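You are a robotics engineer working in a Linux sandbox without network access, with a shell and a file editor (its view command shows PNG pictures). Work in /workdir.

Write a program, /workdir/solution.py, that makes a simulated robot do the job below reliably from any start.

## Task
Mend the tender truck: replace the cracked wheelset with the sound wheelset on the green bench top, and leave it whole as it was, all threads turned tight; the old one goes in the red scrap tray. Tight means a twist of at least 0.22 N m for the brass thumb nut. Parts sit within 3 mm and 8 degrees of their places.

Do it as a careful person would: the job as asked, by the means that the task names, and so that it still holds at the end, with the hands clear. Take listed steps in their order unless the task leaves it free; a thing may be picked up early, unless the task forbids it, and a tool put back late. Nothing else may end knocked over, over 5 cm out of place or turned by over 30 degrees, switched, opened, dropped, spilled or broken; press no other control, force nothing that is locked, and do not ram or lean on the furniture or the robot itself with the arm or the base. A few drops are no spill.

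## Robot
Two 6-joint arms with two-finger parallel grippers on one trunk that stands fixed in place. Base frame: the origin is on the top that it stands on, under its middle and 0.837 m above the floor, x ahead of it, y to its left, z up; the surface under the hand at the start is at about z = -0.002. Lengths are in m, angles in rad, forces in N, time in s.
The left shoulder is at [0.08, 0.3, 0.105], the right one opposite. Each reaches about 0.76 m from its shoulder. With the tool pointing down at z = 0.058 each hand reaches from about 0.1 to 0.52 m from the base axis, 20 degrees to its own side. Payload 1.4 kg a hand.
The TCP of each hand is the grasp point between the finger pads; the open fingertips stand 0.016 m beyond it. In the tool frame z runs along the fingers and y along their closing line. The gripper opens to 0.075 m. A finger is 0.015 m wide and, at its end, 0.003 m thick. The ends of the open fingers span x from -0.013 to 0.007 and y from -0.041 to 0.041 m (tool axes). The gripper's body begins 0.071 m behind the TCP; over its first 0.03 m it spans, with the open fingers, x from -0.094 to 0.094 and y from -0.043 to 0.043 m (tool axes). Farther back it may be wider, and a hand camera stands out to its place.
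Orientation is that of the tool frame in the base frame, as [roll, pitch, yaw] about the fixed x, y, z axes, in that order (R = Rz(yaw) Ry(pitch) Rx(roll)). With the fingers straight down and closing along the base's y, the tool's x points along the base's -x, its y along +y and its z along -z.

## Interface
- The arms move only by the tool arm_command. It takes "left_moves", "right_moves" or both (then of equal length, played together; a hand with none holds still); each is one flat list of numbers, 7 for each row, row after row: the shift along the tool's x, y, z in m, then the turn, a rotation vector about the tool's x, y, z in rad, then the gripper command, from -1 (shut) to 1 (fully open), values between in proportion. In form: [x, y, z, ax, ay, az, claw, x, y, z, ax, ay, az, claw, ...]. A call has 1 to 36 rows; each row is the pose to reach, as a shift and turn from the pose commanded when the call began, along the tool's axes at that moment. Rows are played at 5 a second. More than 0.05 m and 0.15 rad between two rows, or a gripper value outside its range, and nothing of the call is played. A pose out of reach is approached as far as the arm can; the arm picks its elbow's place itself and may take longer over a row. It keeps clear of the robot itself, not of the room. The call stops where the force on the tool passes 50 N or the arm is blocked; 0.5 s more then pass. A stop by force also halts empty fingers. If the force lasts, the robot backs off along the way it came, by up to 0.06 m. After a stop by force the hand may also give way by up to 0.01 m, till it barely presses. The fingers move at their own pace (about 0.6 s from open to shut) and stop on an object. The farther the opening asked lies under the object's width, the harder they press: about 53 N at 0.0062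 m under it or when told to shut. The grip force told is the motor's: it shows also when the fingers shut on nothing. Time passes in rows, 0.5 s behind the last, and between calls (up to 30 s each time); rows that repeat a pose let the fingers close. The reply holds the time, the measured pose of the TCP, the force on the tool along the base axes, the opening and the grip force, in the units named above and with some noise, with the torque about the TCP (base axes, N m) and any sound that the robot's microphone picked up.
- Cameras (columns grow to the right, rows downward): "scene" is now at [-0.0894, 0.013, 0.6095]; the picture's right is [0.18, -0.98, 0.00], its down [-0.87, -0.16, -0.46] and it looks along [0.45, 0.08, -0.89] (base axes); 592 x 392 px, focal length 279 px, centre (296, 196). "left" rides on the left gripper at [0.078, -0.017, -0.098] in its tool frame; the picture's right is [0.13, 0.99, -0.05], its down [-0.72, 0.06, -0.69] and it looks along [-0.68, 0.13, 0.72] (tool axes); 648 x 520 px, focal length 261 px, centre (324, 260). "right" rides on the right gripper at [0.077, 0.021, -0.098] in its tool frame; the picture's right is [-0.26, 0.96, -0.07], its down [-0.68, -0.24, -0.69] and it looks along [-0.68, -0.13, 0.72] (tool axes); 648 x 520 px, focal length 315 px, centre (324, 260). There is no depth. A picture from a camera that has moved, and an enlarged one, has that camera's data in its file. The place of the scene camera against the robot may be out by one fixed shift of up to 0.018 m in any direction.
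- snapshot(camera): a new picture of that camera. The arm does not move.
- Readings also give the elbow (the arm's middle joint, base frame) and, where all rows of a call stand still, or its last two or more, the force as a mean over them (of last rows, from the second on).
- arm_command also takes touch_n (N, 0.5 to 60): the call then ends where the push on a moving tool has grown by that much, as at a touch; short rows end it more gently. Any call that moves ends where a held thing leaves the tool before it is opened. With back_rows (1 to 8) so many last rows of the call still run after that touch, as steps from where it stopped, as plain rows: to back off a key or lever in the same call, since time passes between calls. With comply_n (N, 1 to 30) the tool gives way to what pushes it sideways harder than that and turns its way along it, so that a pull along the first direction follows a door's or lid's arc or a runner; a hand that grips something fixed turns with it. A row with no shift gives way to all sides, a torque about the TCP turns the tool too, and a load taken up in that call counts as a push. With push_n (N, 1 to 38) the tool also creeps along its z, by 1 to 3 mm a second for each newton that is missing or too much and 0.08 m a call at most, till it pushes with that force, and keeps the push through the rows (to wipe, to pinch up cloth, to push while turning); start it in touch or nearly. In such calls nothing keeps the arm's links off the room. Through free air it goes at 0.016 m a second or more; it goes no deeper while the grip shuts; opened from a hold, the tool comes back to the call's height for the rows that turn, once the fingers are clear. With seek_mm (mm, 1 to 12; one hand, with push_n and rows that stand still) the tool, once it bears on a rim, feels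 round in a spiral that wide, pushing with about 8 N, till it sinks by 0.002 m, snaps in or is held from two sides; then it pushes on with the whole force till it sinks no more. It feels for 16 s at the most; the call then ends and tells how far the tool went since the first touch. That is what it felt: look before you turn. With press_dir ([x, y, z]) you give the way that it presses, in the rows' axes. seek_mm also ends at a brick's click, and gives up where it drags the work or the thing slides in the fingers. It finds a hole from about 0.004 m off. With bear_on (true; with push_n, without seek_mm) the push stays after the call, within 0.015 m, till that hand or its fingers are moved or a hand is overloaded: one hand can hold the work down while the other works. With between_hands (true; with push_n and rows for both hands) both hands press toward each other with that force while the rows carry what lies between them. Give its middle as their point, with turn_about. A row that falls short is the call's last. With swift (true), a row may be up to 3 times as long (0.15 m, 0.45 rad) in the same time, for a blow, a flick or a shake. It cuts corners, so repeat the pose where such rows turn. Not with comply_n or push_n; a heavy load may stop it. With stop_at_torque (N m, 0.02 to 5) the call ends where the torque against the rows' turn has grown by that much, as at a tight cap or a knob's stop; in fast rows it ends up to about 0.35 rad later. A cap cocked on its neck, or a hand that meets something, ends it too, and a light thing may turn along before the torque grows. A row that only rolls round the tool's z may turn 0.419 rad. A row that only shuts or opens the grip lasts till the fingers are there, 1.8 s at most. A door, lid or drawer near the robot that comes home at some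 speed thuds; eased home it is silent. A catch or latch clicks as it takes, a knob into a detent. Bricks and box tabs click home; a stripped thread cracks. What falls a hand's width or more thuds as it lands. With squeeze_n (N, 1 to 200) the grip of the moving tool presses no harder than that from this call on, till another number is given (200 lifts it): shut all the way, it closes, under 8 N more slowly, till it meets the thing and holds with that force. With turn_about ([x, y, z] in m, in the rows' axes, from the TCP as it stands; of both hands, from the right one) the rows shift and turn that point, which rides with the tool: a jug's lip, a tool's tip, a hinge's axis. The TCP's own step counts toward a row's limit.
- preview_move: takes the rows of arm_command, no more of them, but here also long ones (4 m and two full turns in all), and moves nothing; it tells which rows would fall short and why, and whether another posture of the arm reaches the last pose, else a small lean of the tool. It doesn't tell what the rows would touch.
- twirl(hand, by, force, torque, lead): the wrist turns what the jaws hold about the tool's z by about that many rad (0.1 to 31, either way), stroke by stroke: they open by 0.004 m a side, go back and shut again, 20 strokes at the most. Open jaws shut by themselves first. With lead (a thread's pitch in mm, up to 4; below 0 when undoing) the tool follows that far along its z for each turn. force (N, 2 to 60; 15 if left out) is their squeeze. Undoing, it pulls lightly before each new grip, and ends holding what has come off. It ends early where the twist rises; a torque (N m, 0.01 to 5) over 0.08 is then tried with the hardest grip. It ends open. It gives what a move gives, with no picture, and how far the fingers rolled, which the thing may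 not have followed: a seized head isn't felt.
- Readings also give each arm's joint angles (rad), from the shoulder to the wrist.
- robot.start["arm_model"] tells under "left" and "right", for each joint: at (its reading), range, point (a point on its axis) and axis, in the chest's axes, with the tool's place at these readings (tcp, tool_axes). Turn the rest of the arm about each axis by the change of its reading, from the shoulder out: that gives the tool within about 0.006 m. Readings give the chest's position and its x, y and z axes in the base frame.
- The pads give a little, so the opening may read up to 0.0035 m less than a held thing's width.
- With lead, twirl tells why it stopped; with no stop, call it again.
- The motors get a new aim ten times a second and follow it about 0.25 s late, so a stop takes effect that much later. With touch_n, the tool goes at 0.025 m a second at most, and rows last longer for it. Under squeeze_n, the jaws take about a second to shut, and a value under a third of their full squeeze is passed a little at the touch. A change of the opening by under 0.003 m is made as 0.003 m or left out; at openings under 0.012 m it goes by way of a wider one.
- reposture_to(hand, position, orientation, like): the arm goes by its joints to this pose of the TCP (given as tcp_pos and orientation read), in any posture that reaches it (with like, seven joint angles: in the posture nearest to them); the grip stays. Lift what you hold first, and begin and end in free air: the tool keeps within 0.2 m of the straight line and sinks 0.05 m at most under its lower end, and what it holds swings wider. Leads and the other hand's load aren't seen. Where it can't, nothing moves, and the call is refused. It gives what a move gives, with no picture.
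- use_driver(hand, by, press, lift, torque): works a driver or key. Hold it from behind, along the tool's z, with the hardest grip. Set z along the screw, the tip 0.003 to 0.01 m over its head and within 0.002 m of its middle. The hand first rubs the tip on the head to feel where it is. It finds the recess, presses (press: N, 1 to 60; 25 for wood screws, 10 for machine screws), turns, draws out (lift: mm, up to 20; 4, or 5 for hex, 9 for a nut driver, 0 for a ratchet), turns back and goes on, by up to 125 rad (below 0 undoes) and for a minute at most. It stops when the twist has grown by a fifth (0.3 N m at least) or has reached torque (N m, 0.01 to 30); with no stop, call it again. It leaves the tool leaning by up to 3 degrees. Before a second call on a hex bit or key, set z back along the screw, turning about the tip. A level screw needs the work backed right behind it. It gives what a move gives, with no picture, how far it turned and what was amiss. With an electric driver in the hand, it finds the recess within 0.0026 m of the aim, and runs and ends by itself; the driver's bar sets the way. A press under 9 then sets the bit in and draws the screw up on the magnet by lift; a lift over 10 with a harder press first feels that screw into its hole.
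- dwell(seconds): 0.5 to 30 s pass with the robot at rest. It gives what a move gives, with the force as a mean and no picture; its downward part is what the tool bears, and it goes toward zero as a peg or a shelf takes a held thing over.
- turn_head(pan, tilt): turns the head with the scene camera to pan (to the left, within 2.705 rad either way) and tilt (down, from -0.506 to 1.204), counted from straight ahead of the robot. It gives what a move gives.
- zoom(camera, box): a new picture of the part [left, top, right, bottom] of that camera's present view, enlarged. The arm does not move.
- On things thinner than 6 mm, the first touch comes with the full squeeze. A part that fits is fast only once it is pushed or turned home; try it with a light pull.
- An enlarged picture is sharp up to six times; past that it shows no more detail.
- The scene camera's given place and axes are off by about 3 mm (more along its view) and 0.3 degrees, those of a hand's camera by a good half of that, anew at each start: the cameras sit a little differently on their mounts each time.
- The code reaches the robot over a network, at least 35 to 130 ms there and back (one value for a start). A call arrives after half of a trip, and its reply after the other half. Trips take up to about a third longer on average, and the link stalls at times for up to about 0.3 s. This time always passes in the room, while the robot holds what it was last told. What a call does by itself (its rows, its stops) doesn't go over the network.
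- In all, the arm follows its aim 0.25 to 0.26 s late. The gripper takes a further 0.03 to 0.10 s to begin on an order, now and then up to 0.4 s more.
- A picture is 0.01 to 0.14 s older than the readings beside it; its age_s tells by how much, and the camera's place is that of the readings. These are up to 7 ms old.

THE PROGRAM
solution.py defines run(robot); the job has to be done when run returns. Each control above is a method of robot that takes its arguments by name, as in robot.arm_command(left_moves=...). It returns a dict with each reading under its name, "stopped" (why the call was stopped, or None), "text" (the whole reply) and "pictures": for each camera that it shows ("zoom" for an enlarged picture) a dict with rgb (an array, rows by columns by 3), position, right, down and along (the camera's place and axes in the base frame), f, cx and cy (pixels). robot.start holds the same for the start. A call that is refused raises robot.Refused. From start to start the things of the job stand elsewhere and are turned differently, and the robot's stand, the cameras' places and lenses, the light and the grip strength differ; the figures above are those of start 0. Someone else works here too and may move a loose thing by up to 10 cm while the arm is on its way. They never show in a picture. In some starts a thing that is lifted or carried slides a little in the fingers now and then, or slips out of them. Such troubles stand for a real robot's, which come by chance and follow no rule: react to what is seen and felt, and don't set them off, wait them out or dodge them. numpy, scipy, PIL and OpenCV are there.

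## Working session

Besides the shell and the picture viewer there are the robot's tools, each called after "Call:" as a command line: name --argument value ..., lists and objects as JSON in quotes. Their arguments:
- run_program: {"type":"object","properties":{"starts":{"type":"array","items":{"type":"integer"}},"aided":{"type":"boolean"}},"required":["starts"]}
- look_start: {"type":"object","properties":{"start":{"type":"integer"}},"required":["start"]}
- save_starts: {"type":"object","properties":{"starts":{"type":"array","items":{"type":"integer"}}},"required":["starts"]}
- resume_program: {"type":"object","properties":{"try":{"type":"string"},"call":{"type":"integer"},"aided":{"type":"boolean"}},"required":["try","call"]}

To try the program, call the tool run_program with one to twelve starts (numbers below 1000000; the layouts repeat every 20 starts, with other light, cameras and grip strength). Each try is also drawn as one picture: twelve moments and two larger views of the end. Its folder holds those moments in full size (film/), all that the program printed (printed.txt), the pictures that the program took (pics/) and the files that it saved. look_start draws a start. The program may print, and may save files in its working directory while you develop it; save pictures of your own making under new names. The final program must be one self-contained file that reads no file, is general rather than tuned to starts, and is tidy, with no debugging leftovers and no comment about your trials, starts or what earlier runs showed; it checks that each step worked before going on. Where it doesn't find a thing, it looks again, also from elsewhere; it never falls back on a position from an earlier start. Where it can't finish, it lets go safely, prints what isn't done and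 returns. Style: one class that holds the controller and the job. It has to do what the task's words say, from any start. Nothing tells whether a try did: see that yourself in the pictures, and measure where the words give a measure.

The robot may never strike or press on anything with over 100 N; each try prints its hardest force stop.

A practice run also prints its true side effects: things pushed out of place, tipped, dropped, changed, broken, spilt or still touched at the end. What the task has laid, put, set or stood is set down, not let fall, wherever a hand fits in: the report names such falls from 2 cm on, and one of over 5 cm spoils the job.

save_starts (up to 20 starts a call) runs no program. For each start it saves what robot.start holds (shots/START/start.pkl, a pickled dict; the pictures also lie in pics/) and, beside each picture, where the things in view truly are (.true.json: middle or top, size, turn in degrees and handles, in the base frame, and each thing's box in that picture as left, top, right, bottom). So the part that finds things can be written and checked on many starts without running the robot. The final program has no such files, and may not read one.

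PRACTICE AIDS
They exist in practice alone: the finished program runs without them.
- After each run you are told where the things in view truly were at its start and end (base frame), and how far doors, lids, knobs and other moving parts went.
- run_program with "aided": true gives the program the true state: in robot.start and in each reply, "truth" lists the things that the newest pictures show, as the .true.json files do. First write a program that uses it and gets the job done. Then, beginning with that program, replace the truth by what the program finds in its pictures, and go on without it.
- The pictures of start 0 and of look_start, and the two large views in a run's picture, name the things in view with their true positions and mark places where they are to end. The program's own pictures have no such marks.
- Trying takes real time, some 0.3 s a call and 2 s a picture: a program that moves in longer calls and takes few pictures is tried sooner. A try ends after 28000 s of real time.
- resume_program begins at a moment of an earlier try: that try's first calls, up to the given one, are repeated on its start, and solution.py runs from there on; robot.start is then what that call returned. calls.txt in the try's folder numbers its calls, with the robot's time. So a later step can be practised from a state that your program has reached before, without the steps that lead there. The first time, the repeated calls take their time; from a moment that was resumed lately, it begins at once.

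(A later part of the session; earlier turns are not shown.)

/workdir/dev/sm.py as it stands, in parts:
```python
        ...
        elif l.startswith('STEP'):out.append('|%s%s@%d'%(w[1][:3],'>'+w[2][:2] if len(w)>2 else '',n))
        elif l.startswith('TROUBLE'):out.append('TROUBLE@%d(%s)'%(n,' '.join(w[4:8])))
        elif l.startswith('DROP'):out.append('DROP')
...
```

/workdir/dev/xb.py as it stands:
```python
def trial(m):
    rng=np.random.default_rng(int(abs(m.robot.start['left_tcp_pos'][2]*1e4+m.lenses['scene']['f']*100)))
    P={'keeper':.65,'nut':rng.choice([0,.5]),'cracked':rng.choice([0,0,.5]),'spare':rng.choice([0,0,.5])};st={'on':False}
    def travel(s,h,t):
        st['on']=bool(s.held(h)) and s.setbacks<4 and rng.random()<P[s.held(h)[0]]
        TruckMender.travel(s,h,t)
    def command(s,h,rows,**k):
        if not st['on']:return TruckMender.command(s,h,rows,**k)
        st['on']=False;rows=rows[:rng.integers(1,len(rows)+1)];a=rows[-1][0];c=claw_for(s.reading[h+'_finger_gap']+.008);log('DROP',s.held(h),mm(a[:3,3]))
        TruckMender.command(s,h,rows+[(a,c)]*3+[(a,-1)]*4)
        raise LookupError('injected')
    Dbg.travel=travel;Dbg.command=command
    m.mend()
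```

Call:
run_program --starts '[2,17,19,20,21,23,24,25,28,31,33,36]' --aided true

```text
start 2: the program ran to its end; ended at 816 s after 521 calls; force stops 0; side effects: none; picture: runs/018_start2/film.png
truly, at the start (base frame, m): sound wheelset middle [0.332, 0.019, 0.051], turned -89.0 degrees; sound wheelset middle [0.362, -0.201, 0.028], turned -69.0 degrees; maple keeper plate middle [0.334, -0.037, 0.061], turned -89.0 degrees; brass thumb nut middle [0.334, -0.037, 0.073], turned -89.0 degrees; cracked wheelset middle [0.335, -0.093, 0.051], turned -89.0 degrees; red scrap tray top [0.327, 0.206, 0.003], turned -94.0 degrees; notched wheelset holder middle [0.362, -0.201, 0.016], turned -69.0 degrees; red scrap tray middle [0.327, 0.206, 0.012], turned -94.0 degrees; round smokebox front middle [0.459, -0.445, 0.025], turned -113.0 degrees; walnut tender truck middle [0.334, -0.037, 0.041], turned -89.0 degrees; brass bell middle [0.252, -0.549, 0.028], turned -125.0 degrees; tender truck leaflet middle [0.571, -0.025, 0.153], turned -78.0 degrees; tall oak dome middle [0.222, -0.593, 0.032], turned -125.0 degrees; long dowel-hole holder middle [0.208, -0.612, 0.008], turned -125.0 degrees; red headlamp middle [0.191, -0.636, 0.027], turned -35.0 degrees; locomotive boiler leaflet middle [0.614, -0.681, 0.153], turned -85.0 degrees
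truly, at the end (base frame, m): sound wheelset middle [0.333, 0.018, 0.051], turned -89.0 degrees; sound wheelset middle [0.335, -0.093, 0.051], turned 91.0 degrees; maple keeper plate middle [0.334, -0.037, 0.061], turned -89.0 degrees; brass thumb nut middle [0.334, -0.037, 0.073], turned -54.0 degrees; cracked wheelset middle [0.337, 0.204, 0.029], turned -65.0 degrees; red scrap tray top [0.327, 0.206, 0.003], turned -94.0 degrees; red scrap tray middle [0.327, 0.206, 0.012], turned -94.0 degrees; notched wheelset holder middle [0.362, -0.201, 0.016], turned -69.0 degrees; brass bell middle [0.252, -0.549, 0.028], turned -125.0 degrees; round smokebox front middle [0.459, -0.445, 0.025], turned -113.0 degrees; tall oak dome middle [0.222, -0.593, 0.032], turned -125.0 degrees; walnut tender truck middle [0.334, -0.037, 0.041], turned -89.0 degrees; long dowel-hole holder middle [0.208, -0.612, 0.008], turned -125.0 degrees; red headlamp middle [0.191, -0.636, 0.027], turned -35.0 degrees; tender truck leaflet middle [0.571, -0.025, 0.153], turned -78.0 degrees; banded locomotive boiler middle [0.403, -0.733, 0.06], turned -99.0 degrees
The truck is mended, and the cracked wheelset lies in the scrap tray.

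start 17: the program ran to its end; ended at 918 s after 571 calls; force stops 0; side effects: none; picture: runs/018_start17/film.png
truly, at the start (base frame, m): sound wheelset middle [0.333, -0.036, 0.048], turned -90.0 degrees; sound wheelset middle [0.346, -0.336, 0.025], turned -61.0 degrees; maple keeper plate middle [0.333, -0.093, 0.058], turned -90.0 degrees; brass thumb nut middle [0.333, -0.093, 0.071], turned -90.0 degrees; cracked wheelset middle [0.332, -0.15, 0.048], turned -90.0 degrees; red scrap tray top [0.332, 0.148, -0.001], turned -89.0 degrees; notched wheelset holder middle [0.346, -0.335, 0.013], turned -61.0 degrees; round smokebox front middle [0.419, -0.433, 0.019], turned -36.0 degrees; red scrap tray middle [0.332, 0.148, 0.009], turned -89.0 degrees; tender truck leaflet middle [0.599, -0.198, 0.129], turned -84.0 degrees; walnut tender truck middle [0.333, -0.093, 0.039], turned -90.0 degrees; brass bell middle [0.195, -0.557, 0.022], turned -83.0 degrees; tall oak dome middle [0.202, -0.614, 0.026], turned -83.0 degrees; long dowel-hole holder middle [0.205, -0.639, 0.003], turned -83.0 degrees; red headlamp middle [0.209, -0.672, 0.021], turned 7.0 degrees; banded locomotive boiler middle [0.349, -0.724, 0.051], turned -99.0 degrees
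truly, at the end (base frame, m): sound wheelset middle [0.335, -0.036, 0.048], turned -91.0 degrees; sound wheelset middle [0.332, -0.149, 0.048], turned 89.0 degrees; maple keeper plate middle [0.333, -0.093, 0.058], turned -90.0 degrees; brass thumb nut middle [0.333, -0.092, 0.071], turned -37.0 degrees; cracked wheelset middle [0.333, 0.16, 0.026], turned -60.0 degrees; notched wheelset holder middle [0.346, -0.336, 0.013], turned -61.0 degrees; round smokebox front middle [0.419, -0.433, 0.019], turned -36.0 degrees; red scrap tray middle [0.332, 0.148, 0.009], turned -89.0 degrees; walnut tender truck middle [0.333, -0.092, 0.039], turned -90.0 degrees; brass bell middle [0.195, -0.557, 0.022], turned -83.0 degrees; tall oak dome middle [0.202, -0.614, 0.026], turned -83.0 degrees; tender truck leaflet middle [0.599, -0.198, 0.129], turned -84.0 degrees; long dowel-hole holder middle [0.205, -0.639, 0.003], turned -83.0 degrees; red headlamp middle [0.209, -0.672, 0.021], turned 7.0 degrees; banded locomotive boiler middle [0.349, -0.724, 0.051], turned -99.0 degrees
The truck is mended, and the cracked wheelset lies in the scrap tray.

start 19: the program ran to its end; ended at 1835 s after 962 calls; force stops 1, the hardest at 50 N; side effects: none; picture: runs/018_start19/film.png
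truly, at the start (base frame, m): sound wheelset middle [0.321, -0.006, 0.044], turned -91.0 degrees; sound wheelset middle [0.169, -0.19, 0.021], turned -72.0 degrees; maple keeper plate middle [0.32, -0.061, 0.054], turned -91.0 degrees; brass thumb nut middle [0.32, -0.061, 0.066], turned -91.0 degrees; cracked wheelset middle [0.319, -0.117, 0.044], turned -91.0 degrees; red scrap tray top [0.299, 0.175, -0.005], turned -91.0 degrees; round smokebox front middle [0.359, -0.454, 0.015], turned -47.0 degrees; red scrap tray middle [0.299, 0.175, 0.004], turned -91.0 degrees; tender truck leaflet middle [0.592, -0.163, 0.114], turned -92.0 degrees; walnut tender truck middle [0.32, -0.061, 0.034], turned -91.0 degrees; notched wheelset holder middle [0.169, -0.191, 0.009], turned -72.0 degrees; brass bell middle [0.213, -0.562, 0.018], turned -111.0 degrees; tall oak dome middle [0.193, -0.613, 0.022], turned -111.0 degrees; long dowel-hole holder middle [0.184, -0.636, 0.0], turned -111.0 degrees; red headlamp middle [0.172, -0.665, 0.017], turned -21.0 degrees
truly, at the end (base frame, m): sound wheelset middle [0.321, -0.116, 0.044], turned -91.0 degrees; sound wheelset middle [0.29, 0.074, 0.018], turned -81.0 degrees; maple keeper plate middle [0.321, -0.061, 0.054], turned -91.0 degrees; brass thumb nut middle [0.321, -0.061, 0.066], turned -70.0 degrees; cracked wheelset middle [0.298, 0.169, 0.021], turned -90.0 degrees; red scrap tray top [0.3, 0.176, -0.005], turned -91.0 degrees; round smokebox front middle [0.359, -0.454, 0.015], turned -47.0 degrees; red scrap tray middle [0.3, 0.176, 0.004], turned -91.0 degrees; notched wheelset holder middle [0.164, -0.193, 0.009], turned -68.0 degrees; brass bell middle [0.213, -0.562, 0.018], turned -111.0 degrees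; walnut tender truck middle [0.321, -0.061, 0.034], turned -91.0 degrees; tall oak dome middle [0.193, -0.613, 0.022], turned -111.0 degrees; tender truck leaflet middle [0.592, -0.163, 0.114], turned -92.0 degrees; long dowel-hole holder middle [0.184, -0.636, 0.0], turned -111.0 degrees
Stopped: the sound does not show in its seat. Not done: check the work.

start 20: the program ran to its end; ended at 517 s after 338 calls; force stops 0; side effects: none; picture: runs/018_start20/film.png
truly, at the start (base frame, m): sound wheelset middle [0.315, 0.077, 0.052], turned -94.0 degrees; sound wheelset middle [0.167, -0.179, 0.029], turned -68.0 degrees; maple keeper plate middle [0.311, 0.019, 0.063], turned -94.0 degrees; brass thumb nut middle [0.311, 0.019, 0.075], turned -94.0 degrees; cracked wheelset middle [0.307, -0.039, 0.052], turned -94.0 degrees; red scrap tray top [0.318, 0.274, 0.002], turned -96.0 degrees; round smokebox front middle [0.36, -0.318, 0.024], turned -81.0 degrees; red scrap tray middle [0.318, 0.274, 0.012], turned -96.0 degrees; tender truck leaflet middle [0.534, 0.057, 0.16], turned -91.0 degrees; notched wheelset holder middle [0.167, -0.179, 0.016], turned -68.0 degrees; walnut tender truck middle [0.311, 0.019, 0.042], turned -94.0 degrees; brass bell middle [0.102, -0.492, 0.028], turned -85.0 degrees; banded locomotive boiler middle [0.327, -0.677, 0.061], turned -115.0 degrees; long dowel-hole holder middle [0.11, -0.575, 0.008], turned -85.0 degrees; locomotive boiler leaflet middle [0.57, -0.686, 0.16], turned -94.0 degrees
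truly, at the end (base frame, m): sound wheelset middle [0.313, 0.077, 0.052], turned -94.0 degrees; sound wheelset middle [0.306, -0.038, 0.052], turned -94.0 degrees; maple keeper plate middle [0.226, 0.028, 0.012], turned -91.0 degrees; brass thumb nut middle [0.196, 0.015, 0.006], turned -135.0 degrees; cracked wheelset middle [0.318, 0.272, 0.029], turned 55.0 degrees; red scrap tray top [0.318, 0.275, 0.002], turned -96.0 degrees; round smokebox front middle [0.36, -0.318, 0.024], turned -81.0 degrees; red scrap tray middle [0.318, 0.275, 0.012], turned -96.0 degrees; notched wheelset holder middle [0.167, -0.179, 0.016], turned -68.0 degrees; tall oak dome middle [0.107, -0.549, 0.033], turned -85.0 degrees; walnut tender truck middle [0.311, 0.02, 0.042], turned -94.0 degrees; long dowel-hole holder middle [0.11, -0.575, 0.008], turned -85.0 degrees; banded locomotive boiler middle [0.327, -0.677, 0.061], turned -115.0 degrees; tender truck leaflet middle [0.534, 0.057, 0.16], turned -91.0 degrees
Stopped: no hand can take the keeper where it lies. Not done: put the keeper plate back; put the nut on and tighten it; centre the wheelsets; check the work.

start 21: the program ran to its end; ended at 444 s after 300 calls; force stops 0; side effects: tt keeper was dropped, not set down; picture: runs/018_start21/film.png
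truly, at the start (base frame, m): sound wheelset middle [0.285, 0.011, 0.046], turned -92.0 degrees; sound wheelset middle [0.177, -0.231, 0.024], turned -71.0 degrees; maple keeper plate middle [0.283, -0.043, 0.055], turned -92.0 degrees; brass thumb nut middle [0.283, -0.043, 0.067], turned -92.0 degrees; cracked wheelset middle [0.281, -0.096, 0.046], turned -92.0 degrees; red scrap tray top [0.294, 0.16, -0.001], turned -93.0 degrees; tender truck leaflet middle [0.499, -0.14, 0.122], turned -93.0 degrees; round smokebox front middle [0.288, -0.427, 0.016], turned -80.0 degrees; red scrap tray middle [0.294, 0.16, 0.008], turned -93.0 degrees; notched wheelset holder middle [0.178, -0.231, 0.012], turned -71.0 degrees; walnut tender truck middle [0.283, -0.043, 0.036], turned -92.0 degrees; brass bell middle [0.161, -0.466, 0.02], turned -92.0 degrees; tall oak dome middle [0.159, -0.517, 0.024], turned -92.0 degrees; long dowel-hole holder middle [0.158, -0.539, 0.003], turned -92.0 degrees; red headlamp middle [0.157, -0.568, 0.019], turned -2.0 degrees; banded locomotive boiler middle [0.284, -0.655, 0.047], turned -92.0 degrees
truly, at the end (base frame, m): sound wheelset middle [0.285, 0.01, 0.046], turned -92.0 degrees; sound wheelset middle [0.283, -0.096, 0.046], turned -92.0 degrees; maple keeper plate middle [0.205, 0.019, 0.0], turned -92.0 degrees; brass thumb nut middle [0.168, -0.035, 0.003], turned 154.0 degrees; cracked wheelset middle [0.293, 0.156, 0.024], turned -94.0 degrees; red scrap tray top [0.294, 0.16, -0.001], turned -93.0 degrees; notched wheelset holder middle [0.178, -0.231, 0.012], turned -71.0 degrees; round smokebox front middle [0.288, -0.427, 0.016], turned -80.0 degrees; red scrap tray middle [0.294, 0.16, 0.008], turned -93.0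 degrees; brass bell middle [0.161, -0.466, 0.02], turned -92.0 degrees; tall oak dome middle [0.159, -0.517, 0.024], turned -92.0 degrees; tender truck leaflet middle [0.499, -0.14, 0.122], turned -93.0 degrees; walnut tender truck middle [0.284, -0.043, 0.036], turned -92.0 degrees; long dowel-hole holder middle [0.158, -0.539, 0.003], turned -92.0 degrees; banded locomotive boiler middle [0.284, -0.655, 0.047], turned -92.0 degrees
Stopped: no hand can take the keeper where it lies. Not done: put the keeper plate back; put the nut on and tighten it; centre the wheelsets; check the work.

start 23: the program ran to its end; ended at 1058 s after 620 calls; force stops 0; side effects: none; picture: runs/018_start23/film.png
truly, at the start (base frame, m): sound wheelset middle [0.311, 0.022, 0.044], turned -94.0 degrees; sound wheelset middle [0.243, -0.245, 0.021], turned 59.0 degrees; maple keeper plate middle [0.307, -0.033, 0.054], turned -94.0 degrees; brass thumb nut middle [0.307, -0.033, 0.066], turned -94.0 degrees; cracked wheelset middle [0.303, -0.089, 0.044], turned -94.0 degrees; red scrap tray top [0.331, 0.203, -0.004], turned -95.0 degrees; round smokebox front middle [0.332, -0.37, 0.014], turned -69.0 degrees; red scrap tray middle [0.331, 0.203, 0.005], turned -95.0 degrees; notched wheelset holder middle [0.243, -0.244, 0.009], turned -121.0 degrees; tender truck leaflet middle [0.569, -0.077, 0.112], turned -98.0 degrees; walnut tender truck middle [0.307, -0.033, 0.034], turned -94.0 degrees; brass bell middle [0.119, -0.488, 0.017], turned -86.0 degrees; banded locomotive boiler middle [0.332, -0.652, 0.044], turned -86.0 degrees; tall oak dome middle [0.123, -0.543, 0.021], turned -86.0 degrees; long dowel-hole holder middle [0.125, -0.568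, 0.0], turned -86.0 degrees; red headlamp middle [0.127, -0.599, 0.016], turned 4.0 degrees
truly, at the end (base frame, m): sound wheelset middle [0.31, 0.022, 0.044], turned -94.0 degrees; sound wheelset middle [0.304, -0.088, 0.044], turned 85.0 degrees; maple keeper plate middle [0.308, -0.033, 0.054], turned -94.0 degrees; brass thumb nut middle [0.308, -0.033, 0.066], turned -42.0 degrees; cracked wheelset middle [0.329, 0.212, 0.022], turned -65.0 degrees; round smokebox front middle [0.332, -0.37, 0.014], turned -69.0 degrees; notched wheelset holder middle [0.243, -0.245, 0.009], turned -121.0 degrees; red scrap tray middle [0.331, 0.203, 0.005], turned -95.0 degrees; brass bell middle [0.119, -0.488, 0.017], turned -86.0 degrees; tall oak dome middle [0.123, -0.543, 0.021], turned -86.0 degrees; walnut tender truck middle [0.308, -0.033, 0.034], turned -94.0 degrees; long dowel-hole holder middle [0.125, -0.568, 0.0], turned -86.0 degrees; banded locomotive boiler middle [0.332, -0.652, 0.044], turned -86.0 degrees; tender truck leaflet middle [0.569, -0.077, 0.112], turned -98.0 degrees
The truck is mended, and the cracked wheelset lies in the scrap tray.

start 24: the program ran to its end; ended at 893 s after 483 calls; force stops 0; side effects: tt keeper was dropped, not set down; picture: runs/018_start24/film.png
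truly, at the start (base frame, m): sound wheelset middle [0.253, 0.028, 0.047], turned -89.0 degrees; sound wheelset middle [0.219, -0.216, 0.025], turned 72.0 degrees; maple keeper plate middle [0.254, -0.026, 0.056], turned -89.0 degrees; brass thumb nut middle [0.254, -0.026, 0.068], turned -89.0 degrees; cracked wheelset middle [0.255, -0.079, 0.047], turned -89.0 degrees; red scrap tray top [0.234, 0.202, 0.0], turned -79.0 degrees; round smokebox front middle [0.296, -0.343, 0.018], turned -64.0 degrees; notched wheelset holder middle [0.219, -0.216, 0.013], turned -108.0 degrees; red scrap tray middle [0.234, 0.202, 0.008], turned -79.0 degrees; tender truck leaflet middle [0.464, -0.092, 0.12], turned -90.0 degrees; walnut tender truck middle [0.254, -0.026, 0.038], turned -89.0 degrees; banded locomotive boiler middle [0.331, -0.614, 0.049], turned -96.0 degrees; locomotive boiler leaflet middle [0.542, -0.632, 0.12], turned -89.0 degrees
truly, at the end (base frame, m): sound wheelset middle [0.257, 0.028, 0.047], turned -89.0 degrees; sound wheelset middle [0.256, -0.079, 0.047], turned 91.0 degrees; maple keeper plate middle [0.149, -0.073, 0.008], turned -103.0 degrees; brass thumb nut middle [0.126, -0.018, 0.004], turned -16.0 degrees; cracked wheelset middle [0.232, 0.209, 0.025], turned 101.0 degrees; red scrap tray top [0.234, 0.202, 0.0], turned -79.0 degrees; round smokebox front middle [0.296, -0.343, 0.018], turned -64.0 degrees; notched wheelset holder middle [0.219, -0.216, 0.013], turned -108.0 degrees; red scrap tray middle [0.234, 0.202, 0.008], turned -79.0 degrees; tall oak dome middle [0.179, -0.467, 0.026], turned -70.0 degrees; long dowel-hole holder middle [0.187, -0.488, 0.005], turned -70.0 degrees; tender truck leaflet middle [0.464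, -0.092, 0.12], turned -90.0 degrees; banded locomotive boiler middle [0.331, -0.614, 0.049], turned -96.0 degrees; walnut tender truck middle [0.255, -0.026, 0.038], turned -89.0 degrees; locomotive boiler leaflet middle [0.542, -0.632, 0.12], turned -89.0 degrees
Stopped: there is no getting on with the keeper. Not done: put the keeper plate back; put the nut on and tighten it; centre the wheelsets; check the work.

start 25: the program ran to its end; ended at 1653 s after 657 calls; force stops 0; side effects: none; picture: runs/018_start25/film.png
truly, at the start (base frame, m): sound wheelset middle [0.257, 0.072, 0.052], turned -88.0 degrees; sound wheelset middle [0.175, -0.185, 0.03], turned -71.0 degrees; maple keeper plate middle [0.259, 0.016, 0.062], turned -88.0 degrees; brass thumb nut middle [0.259, 0.016, 0.075], turned -88.0 degrees; cracked wheelset middle [0.26, -0.04, 0.052], turned -88.0 degrees; red scrap tray top [0.268, 0.244, 0.003], turned -89.0 degrees; red scrap tray middle [0.268, 0.244, 0.011], turned -89.0 degrees; round smokebox front middle [0.283, -0.378, 0.022], turned -32.0 degrees; tender truck leaflet middle [0.506, 0.077, 0.128], turned -83.0 degrees; walnut tender truck middle [0.259, 0.016, 0.043], turned -88.0 degrees; notched wheelset holder middle [0.175, -0.186, 0.017], turned -71.0 degrees; brass bell middle [0.158, -0.466, 0.026], turned -103.0 degrees; locomotive boiler leaflet middle [0.566, -0.598, 0.128], turned -86.0 degrees; tall oak dome middle [0.146, -0.52, 0.03], turned -103.0 degrees; banded locomotive boiler middle [0.311, -0.636, 0.054], turned -77.0 degrees; long dowel-hole holder middle [0.14, -0.544, 0.008], turned -103.0 degrees
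truly, at the end (base frame, m): sound wheelset middle [0.265, -0.039, 0.052], turned -88.0 degrees; sound wheelset middle [0.177, -0.185, 0.03], turned -73.0 degrees; maple keeper plate middle [0.255, 0.017, 0.062], turned -76.0 degrees; brass thumb nut middle [0.259, 0.017, 0.075], turned -127.0 degrees; cracked wheelset middle [0.268, 0.253, 0.029], turned -90.0 degrees; red scrap tray top [0.268, 0.244, 0.003], turned -89.0 degrees; round smokebox front middle [0.283, -0.378, 0.022], turned -32.0 degrees; red scrap tray middle [0.268, 0.244, 0.011], turned -89.0 degrees; notched wheelset holder middle [0.175, -0.185, 0.017], turned -72.0 degrees; brass bell middle [0.158, -0.466, 0.026], turned -103.0 degrees; tall oak dome middle [0.146, -0.52, 0.03], turned -103.0 degrees; long dowel-hole holder middle [0.14, -0.544, 0.008], turned -103.0 degrees; walnut tender truck middle [0.259, 0.017, 0.043], turned -88.0 degrees; tender truck leaflet middle [0.506, 0.077, 0.128], turned -83.0 degrees; banded locomotive boiler middle [0.311, -0.636, 0.054], turned -77.0 degrees; locomotive boiler leaflet middle [0.566, -0.598, 0.128], turned -86.0 degrees
Stopped: there is no getting on with the spare. Not done: centre the wheelsets; check the work.

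start 28: the program ran to its end; ended at 766 s after 496 calls; force stops 0; side effects: none; picture: runs/018_start28/film.png
truly, at the start (base frame, m): sound wheelset middle [0.29, 0.134, 0.049], turned -84.0 degrees; sound wheelset middle [0.163, -0.105, 0.027], turned 85.0 degrees; maple keeper plate middle [0.295, 0.081, 0.058], turned -84.0 degrees; brass thumb nut middle [0.295, 0.081, 0.07], turned -84.0 degrees; cracked wheelset middle [0.301, 0.028, 0.049], turned -84.0 degrees; red scrap tray top [0.279, 0.277, 0.002], turned -87.0 degrees; round smokebox front middle [0.439, -0.269, 0.019], turned -134.0 degrees; brass bell middle [0.326, -0.338, 0.022], turned -110.0 degrees; tender truck leaflet middle [0.489, 0.224, 0.11], turned -79.0 degrees; tall oak dome middle [0.309, -0.385, 0.026], turned -110.0 degrees; long dowel-hole holder middle [0.301, -0.405, 0.006], turned -110.0 degrees; red scrap tray middle [0.279, 0.277, 0.01], turned -87.0 degrees; red headlamp middle [0.291, -0.432, 0.021], turned -20.0 degrees; banded locomotive boiler middle [0.406, -0.509, 0.048], turned -97.0 degrees; walnut tender truck middle [0.295, 0.081, 0.04], turned -84.0 degrees; locomotive boiler leaflet middle [0.626, -0.481, 0.11], turned -84.0 degrees
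truly, at the end (base frame, m): sound wheelset middle [0.29, 0.133, 0.049], turned -84.0 degrees; sound wheelset middle [0.302, 0.028, 0.049], turned 96.0 degrees; maple keeper plate middle [0.296, 0.081, 0.058], turned -84.0 degrees; brass thumb nut middle [0.295, 0.081, 0.07], turned -128.0 degrees; cracked wheelset middle [0.284, 0.276, 0.027], turned -56.0 degrees; red scrap tray top [0.279, 0.277, 0.002], turned -87.0 degrees; brass bell middle [0.326, -0.338, 0.022], turned -110.0 degrees; tall oak dome middle [0.309, -0.385, 0.026], turned -110.0 degrees; red scrap tray middle [0.279, 0.277, 0.01], turned -87.0 degrees; red headlamp middle [0.291, -0.432, 0.021], turned -20.0 degrees; long dowel-hole holder middle [0.301, -0.405, 0.006], turned -110.0 degrees; round smokebox front middle [0.439, -0.269, 0.019], turned -134.0 degrees; tender truck leaflet middle [0.489, 0.224, 0.11], turned -79.0 degrees; banded locomotive boiler middle [0.406, -0.509, 0.048], turned -97.0 degrees; notched wheelset holder middle [0.163, -0.105, 0.015], turned -95.0 degrees; walnut tender truck middle [0.295, 0.081, 0.04], turned -84.0 degrees
The truck is mended, and the cracked wheelset lies in the scrap tray.

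start 31: the program ran to its end; ended at 773 s after 488 calls; force stops 0; side effects: none; picture: runs/018_start31/film.png
truly, at the start (base frame, m): sound wheelset middle [0.27, 0.025, 0.045], turned -84.0 degrees; sound wheelset middle [0.298, -0.22, 0.023], turned -122.0 degrees; maple keeper plate middle [0.275, -0.028, 0.054], turned -84.0 degrees; brass thumb nut middle [0.275, -0.028, 0.066], turned -84.0 degrees; cracked wheelset middle [0.28, -0.081, 0.045], turned -84.0 degrees; red scrap tray top [0.256, 0.199, -0.002], turned -93.0 degrees; round smokebox front middle [0.365, -0.351, 0.018], turned -43.0 degrees; notched wheelset holder middle [0.297, -0.22, 0.011], turned -122.0 degrees; red scrap tray middle [0.256, 0.199, 0.006], turned -93.0 degrees; tender truck leaflet middle [0.511, -0.02, 0.123], turned -91.0 degrees; walnut tender truck middle [0.275, -0.028, 0.035], turned -84.0 degrees; tall oak dome middle [0.197, -0.548, 0.026], turned -100.0 degrees; banded locomotive boiler middle [0.362, -0.647, 0.052], turned -84.0 degrees; long dowel-hole holder middle [0.193, -0.572, 0.003], turned -100.0 degrees; locomotive boiler leaflet middle [0.575, -0.614, 0.123], turned -70.0 degrees; red headlamp middle [0.188, -0.601, 0.021], turned -10.0 degrees
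truly, at the end (base frame, m): sound wheelset middle [0.27, 0.025, 0.045], turned -84.0 degrees; sound wheelset middle [0.279, -0.081, 0.045], turned -84.0 degrees; maple keeper plate middle [0.275, -0.028, 0.054], turned -84.0 degrees; brass thumb nut middle [0.275, -0.028, 0.066], turned 167.0 degrees; cracked wheelset middle [0.255, 0.188, 0.023], turned -92.0 degrees; red scrap tray top [0.257, 0.199, -0.002], turned -93.0 degrees; round smokebox front middle [0.365, -0.351, 0.018], turned -43.0 degrees; notched wheelset holder middle [0.298, -0.22, 0.011], turned -122.0 degrees; red scrap tray middle [0.257, 0.199, 0.006], turned -93.0 degrees; brass bell middle [0.206, -0.495, 0.022], turned -100.0 degrees; tall oak dome middle [0.197, -0.548, 0.026], turned -100.0 degrees; long dowel-hole holder middle [0.193, -0.572, 0.003], turned -100.0 degrees; walnut tender truck middle [0.275, -0.028, 0.035], turned -84.0 degrees; banded locomotive boiler middle [0.362, -0.647, 0.052], turned -84.0 degrees; tender truck leaflet middle [0.511, -0.02, 0.123], turned -91.0 degrees; locomotive boiler leaflet middle [0.575, -0.614, 0.123], turned -70.0 degrees
The truck is mended, and the cracked wheelset lies in the scrap tray.

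start 33: the program ran to its end; ended at 434 s after 290 calls; force stops 0; side effects: tt frame was pushed out of place; picture: runs/018_start33/film.png
truly, at the start (base frame, m): sound wheelset middle [0.207, -0.032, 0.051], turned -93.0 degrees; sound wheelset middle [0.253, -0.319, 0.028], turned -63.0 degrees; maple keeper plate middle [0.204, -0.09, 0.062], turned -93.0 degrees; brass thumb nut middle [0.204, -0.09, 0.075], turned -93.0 degrees; cracked wheelset middle [0.2, -0.148, 0.051], turned -93.0 degrees; red scrap tray top [0.223, 0.16, 0.001], turned -81.0 degrees; notched wheelset holder middle [0.254, -0.319, 0.015], turned -63.0 degrees; round smokebox front middle [0.285, -0.446, 0.023], turned -85.0 degrees; tender truck leaflet middle [0.464, -0.151, 0.154], turned -96.0 degrees; red scrap tray middle [0.223, 0.16, 0.011], turned -81.0 degrees; walnut tender truck middle [0.204, -0.09, 0.041], turned -93.0 degrees; brass bell middle [0.038, -0.618, 0.028], turned -99.0 degrees
truly, at the end (base frame, m): sound wheelset middle [0.124, -0.025, 0.046], turned -104.0 degrees; sound wheelset middle [0.196, -0.151, 0.063], turned 87.0 degrees; maple keeper plate middle [0.09, 0.093, 0.001], turned -63.0 degrees; brass thumb nut middle [0.093, -0.088, 0.005], turned -139.0 degrees; cracked wheelset middle [0.228, 0.158, 0.028], turned -50.0 degrees; notched wheelset holder middle [0.253, -0.319, 0.015], turned -63.0 degrees; round smokebox front middle [0.285, -0.446, 0.023], turned -85.0 degrees; red scrap tray middle [0.223, 0.16, 0.011], turned -81.0 degrees; walnut tender truck middle [0.227, -0.093, 0.053], turned -90.0 degrees; tender truck leaflet middle [0.464, -0.151, 0.154], turned -96.0 degrees; brass bell middle [0.038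, -0.618, 0.028], turned -99.0 degrees; tall oak dome middle [0.029, -0.676, 0.033], turned -99.0 degrees
Stopped: the right hand cannot reach its next place. Not done: fit the sound wheelset; put the keeper plate back; put the nut on and tighten it; centre the wheelsets; check the work.

start 36: the program ran to its end; ended at 820 s after 321 calls; force stops 0; side effects: none; picture: runs/018_start36/film.png
truly, at the start (base frame, m): sound wheelset middle [0.279, 0.011, 0.05], turned -86.0 degrees; sound wheelset middle [0.164, -0.164, 0.027], turned -50.0 degrees; maple keeper plate middle [0.284, -0.046, 0.06], turned -86.0 degrees; brass thumb nut middle [0.284, -0.046, 0.072], turned -86.0 degrees; cracked wheelset middle [0.288, -0.103, 0.05], turned -86.0 degrees; red scrap tray top [0.235, 0.198, 0.0], turned -77.0 degrees; round smokebox front middle [0.367, -0.396, 0.02], turned -36.0 degrees; red scrap tray middle [0.235, 0.198, 0.008], turned -77.0 degrees; notched wheelset holder middle [0.164, -0.164, 0.014], turned -50.0 degrees; walnut tender truck middle [0.284, -0.046, 0.04], turned -86.0 degrees; tender truck leaflet middle [0.528, 0.025, 0.139], turned -86.0 degrees; brass bell middle [0.226, -0.562, 0.023], turned -113.0 degrees; tall oak dome middle [0.203, -0.613, 0.028], turned -113.0 degrees; long dowel-hole holder middle [0.193, -0.636, 0.005], turned -113.0 degrees; red headlamp middle [0.181, -0.665, 0.022], turned -24.0 degrees; banded locomotive boiler middle [0.4, -0.728, 0.053], turned -102.0 degrees
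truly, at the end (base frame, m): sound wheelset middle [0.278, 0.01, 0.05], turned -86.0 degrees; sound wheelset middle [0.162, -0.165, 0.027], turned -50.0 degrees; maple keeper plate middle [0.192, -0.112, 0.024], turned -56.0 degrees; brass thumb nut middle [0.12, -0.06, 0.004], turned -50.0 degrees; cracked wheelset middle [0.292, -0.103, 0.05], turned -86.0 degrees; red scrap tray top [0.235, 0.198, 0.0], turned -77.0 degrees; round smokebox front middle [0.367, -0.396, 0.02], turned -36.0 degrees; red scrap tray middle [0.235, 0.198, 0.008], turned -77.0 degrees; notched wheelset holder middle [0.164, -0.164, 0.014], turned -50.0 degrees; brass bell middle [0.226, -0.562, 0.023], turned -113.0 degrees; walnut tender truck middle [0.284, -0.046, 0.04], turned -86.0 degrees; long dowel-hole holder middle [0.193, -0.636, 0.005], turned -113.0 degrees; tender truck leaflet middle [0.528, 0.025, 0.139], turned -86.0 degrees
Stopped: no hand can take the keeper where it lies. Not done: take the keeper plate off; scrap the cracked wheelset; fit the sound wheelset; put the keeper plate back; put the nut on and tighten it; centre the wheelsets; check the work.
```

```bash
cd /workdir/dev
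sed -i "s/elif l.startswith('TROUBLE'):/elif l.startswith('TROUBLE') and 'injected' not in l:/" sm.py; python3 sm.py 018 | sed 's/DROP LEFT@[0-9]* TROUBLE@\([0-9]*\)([a-z]* has slipped out)/DROP@\1/g; s/->None//g; s/TROUBLE/T/g'
```

```text
start2 |und@19 |nut>be@125 DROP  |nut>be@148 |kee>be@180 DROP ->truck |kee>be@206 |cra>tr@237 T@255(cracked does not come) ->truck |cra>tr@256 |spa>tr@287 |kee>tr@326 |nut>tr@364 |tig@399 real 1154 s
start17 |und@19 |nut>be@128 |kee>be@159 DROP ->truck |kee>be@182 |cra>tr@213 |spa>tr@243 |kee>tr@306 T@314(keeper is not where)  |kee>tr@317 REACH@323 MEET@323 T@323(right hand was held)  |kee>tr@324 REACH@328 MEET@328 T@328(right hand was held)  |kee>tr@329 REACH@334 MEET@334 T@334(right hand was held)  |kee>tr@335 REACH@339 MEET@339 T@339(right hand was held)  |kee>tr@340 REACH@344 MEET@344 T@344(right hand was held)  |kee>tr@345 REACH@350 MEET@350 T@350(right hand was held)  |kee>tr@351 REACH@355 MEET@355 T@355(right hand was held)  |kee>tr@356 REACH@360 MEET@360 T@360(right hand was held)  |kee>tr@361 |nut>tr@408 |tig@446 real 1398 s
start19 |und@19 |nut>be@137 DROP  |nut>be@160 |kee>be@188 DROP  |kee>be@211 |cra>tr@242 |spa>tr@277 DROP  |spa>tr@297 DROP  |spa>tr@318 DROP  |spa>tr@339 DROP  |spa>tr@372 |kee>tr@411 T@416(keeper is not where)  |kee>tr@419 REACH@431 MEET@431 REACH@434 MEET@434 REACH@437 MEET@437 T@440(fingers missed the keeper.)  |kee>tr@442 REACH@452 MEET@452 REACH@455 MEET@455 REACH@458 MEET@458 T@461(fingers missed the keeper.)  |kee>tr@463 REACH@474 MEET@474 REACH@477 MEET@477 REACH@480 MEET@480 T@483(fingers missed the keeper.)  |kee>tr@485 REACH@495 MEET@495 REACH@498 MEET@498 REACH@501 MEET@501 T@504(fingers missed the keeper.)  |kee>tr@506 REACH@516 MEET@516 REACH@519 MEET@519 REACH@522 MEET@522 T@525(fingers missed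 the keeper.)  |kee>tr@527 REACH@538 MEET@538 REACH@541 MEET@541 REACH@544 MEET@544 T@547(fingers missed the keeper.)  |kee>tr@549 REACH@556 MEET@556 REACH@559 MEET@559 REACH@562 MEET@562 REACH@565 MEET@565 T@568(fingers missed the keeper.)  |kee>tr@570 |nut>tr@721 FORCE@741 T@741(fingers missed the nut.)  |nut>tr@743 T@764(fingers missed the nut.)  |nut>tr@766 T@785(fingers missed the nut.)  |nut>tr@787 DROP  |nut>tr@813 |tig@852 T@956(does not show in) real 2804 s
start20 |und@19 |nut>be@153 |kee>be@186 |cra>tr@218 DROP  |cra>tr@240 |spa>tr@275 |kee>tr@313 DROP  |kee>tr@333 T@333(can take the keeper) real 818 s
start21 |und@19 |nut>be@139 |kee>be@169 |cra>tr@201 |spa>tr@237 |kee>tr@275 DROP  |kee>tr@295 T@295(can take the keeper) real 648 s
start23 |und@19 |nut>be@125 |kee>be@155 DROP  |kee>be@178 LEFT@197 T@197(keeper has slipped out)  |kee>be@199 DROP  |kee>be@221 REACH@229 MEET@229 REACH@232 MEET@232 REACH@235 MEET@235 REACH@238 MEET@238 T@241(fingers missed the keeper.)  |kee>be@243 |cra>tr@280 REACH@303 |spa>tr@318 |kee>tr@362 DROP  |kee>tr@388 DROP@440  |kee>tr@442 |nut>tr@484 |tig@513 real 1660 s
start24 |und@19 |nut>be@135 DROP  |nut>be@158 |kee>be@192 LEFT@213 T@213(keeper has slipped out)  |kee>be@215 |cra>tr@254 DROP  |cra>tr@279 DROP  |cra>tr@308 DROP  |cra>tr@331 |spa>tr@363 |kee>tr@401 DROP  |kee>tr@421 REACH@429 MEET@429 T@429(right hand was held)  |kee>tr@430 REACH@434 MEET@434 T@434(right hand was held)  |kee>tr@435 REACH@440 MEET@440 T@440(right hand was held)  |kee>tr@441 REACH@445 MEET@445 T@445(right hand was held)  |kee>tr@446 REACH@450 MEET@450 T@450(right hand was held)  |kee>tr@451 REACH@456 MEET@456 T@456(right hand was held)  |kee>tr@457 REACH@461 MEET@461 T@461(right hand was held)  |kee>tr@462 REACH@466 MEET@466 T@466(right hand was held)  |kee>tr@467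 REACH@472 MEET@472 T@472(right hand was held)  |kee>tr@473 REACH@477 MEET@477 T@477(right hand was held)  |kee>tr@478 REACH@482 MEET@482 T@482(right hand was held) T@483(no getting on with) real 1514 s
start25 |und@19 |nut>be@130 DROP  |nut>be@153 |kee>be@187 |cra>tr@220 |spa>tr@252 DROP  |spa>tr@275 |kee>tr@332 DROP  |kee>tr@368 |nut>tr@405 slide@435[0.9,0.2,-1.4,-1.3,0.0,0.0] |tig@446 T@599(sound is not where) ->truck T@604(sound is not where) ->truck T@609(sound is not where) ->truck T@614(sound is not where) ->truck T@619(sound is not where) ->truck T@624(sound is not where) ->truck T@629(sound is not where) ->truck T@634(sound is not where) ->truck T@639(sound is not where) ->truck T@644(sound is not where) ->truck T@649(sound is not where) ->truck T@654(sound is not where) T@657(no getting on with) real 2634 s
start28 |und@19 |nut>be@135 |kee>be@165 DROP  |kee>be@188 DROP  |kee>be@212 |cra>tr@243 |spa>tr@274 DROP ->truck |spa>tr@294 |kee>tr@294 |nut>tr@333 |tig@368 real 1196 s
start31 |und@19 |nut>be@129 |kee>be@159 |cra>tr@193 |spa>tr@229 |kee>tr@267 DROP  |kee>tr@287 DROP  |kee>tr@308 DROP  |kee>tr@332 LEFT@356 T@356(keeper has slipped out) ->truck |kee>tr@358 |nut>tr@358 |tig@388 real 1212 s
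start33 |und@19 |nut>be@123 |kee>be@156 |cra>tr@190 |spa>tr@221 T@245(spare is not where) |spa>be@245 ->bench |spa>tr@259 T@279(spare is not where) |spa>be@279 |spa>be@279 T@290(hand cannot reach its) real 617 s
start36 |und@19 |nut>be@128 DROP  |nut>be@151 DROP  |nut>be@172 |kee>be@204 DROP  |kee>be@227 DROP  |kee>be@248 DROP  |kee>be@269 DROP  |kee>be@289 T@299(keeper is not where)  |kee>be@318 T@320(can take the keeper) real 1538 s
```

```bash
cd /workdir && ls dev && wc -l dev/p*.py && ls
```

```text
a.png
base0.py
base1.py
bench.pkl
bench.py
bench_make.py
build.py
cal.py
cal1.pkl
cal1.py
cal2.pkl
cal2.py
cal3.pkl
cal3.py
cal4.pkl
cal4.py
dbg.py
ed.py
fin0.py
fin1.py
kin.py
m0.png
m12.png
m18.png
m6.png
mont.py
o.sh
p1_geom.py
p1_more.py
p1_old.py
p1_shapes.py
p2_find.py
p2_vision.py
p3_motion.py
p4_job.py
p5_nut.py
replay.py
sl.py
sm.py
sol.py
t1.py
t10.py
t11.py
t12.py
t2.py
t3.py
t4.py
t5.py
t6.py
t7.py
t8.py
t9.py
table.py
x1.py
x2.py
x3.py
x4.py
x5.py
x6.py
x7.py
x8.py
xa.py
xb.py
  263 dev/p1_geom.py
  121 dev/p1_more.py
  185 dev/p1_old.py
  112 dev/p1_shapes.py
  209 dev/p2_find.py
  294 dev/p2_vision.py
  123 dev/p3_motion.py
  301 dev/p4_job.py
  171 dev/p5_nut.py
 1779 total
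dev
pics
runs
shots
solution.py
start0
```

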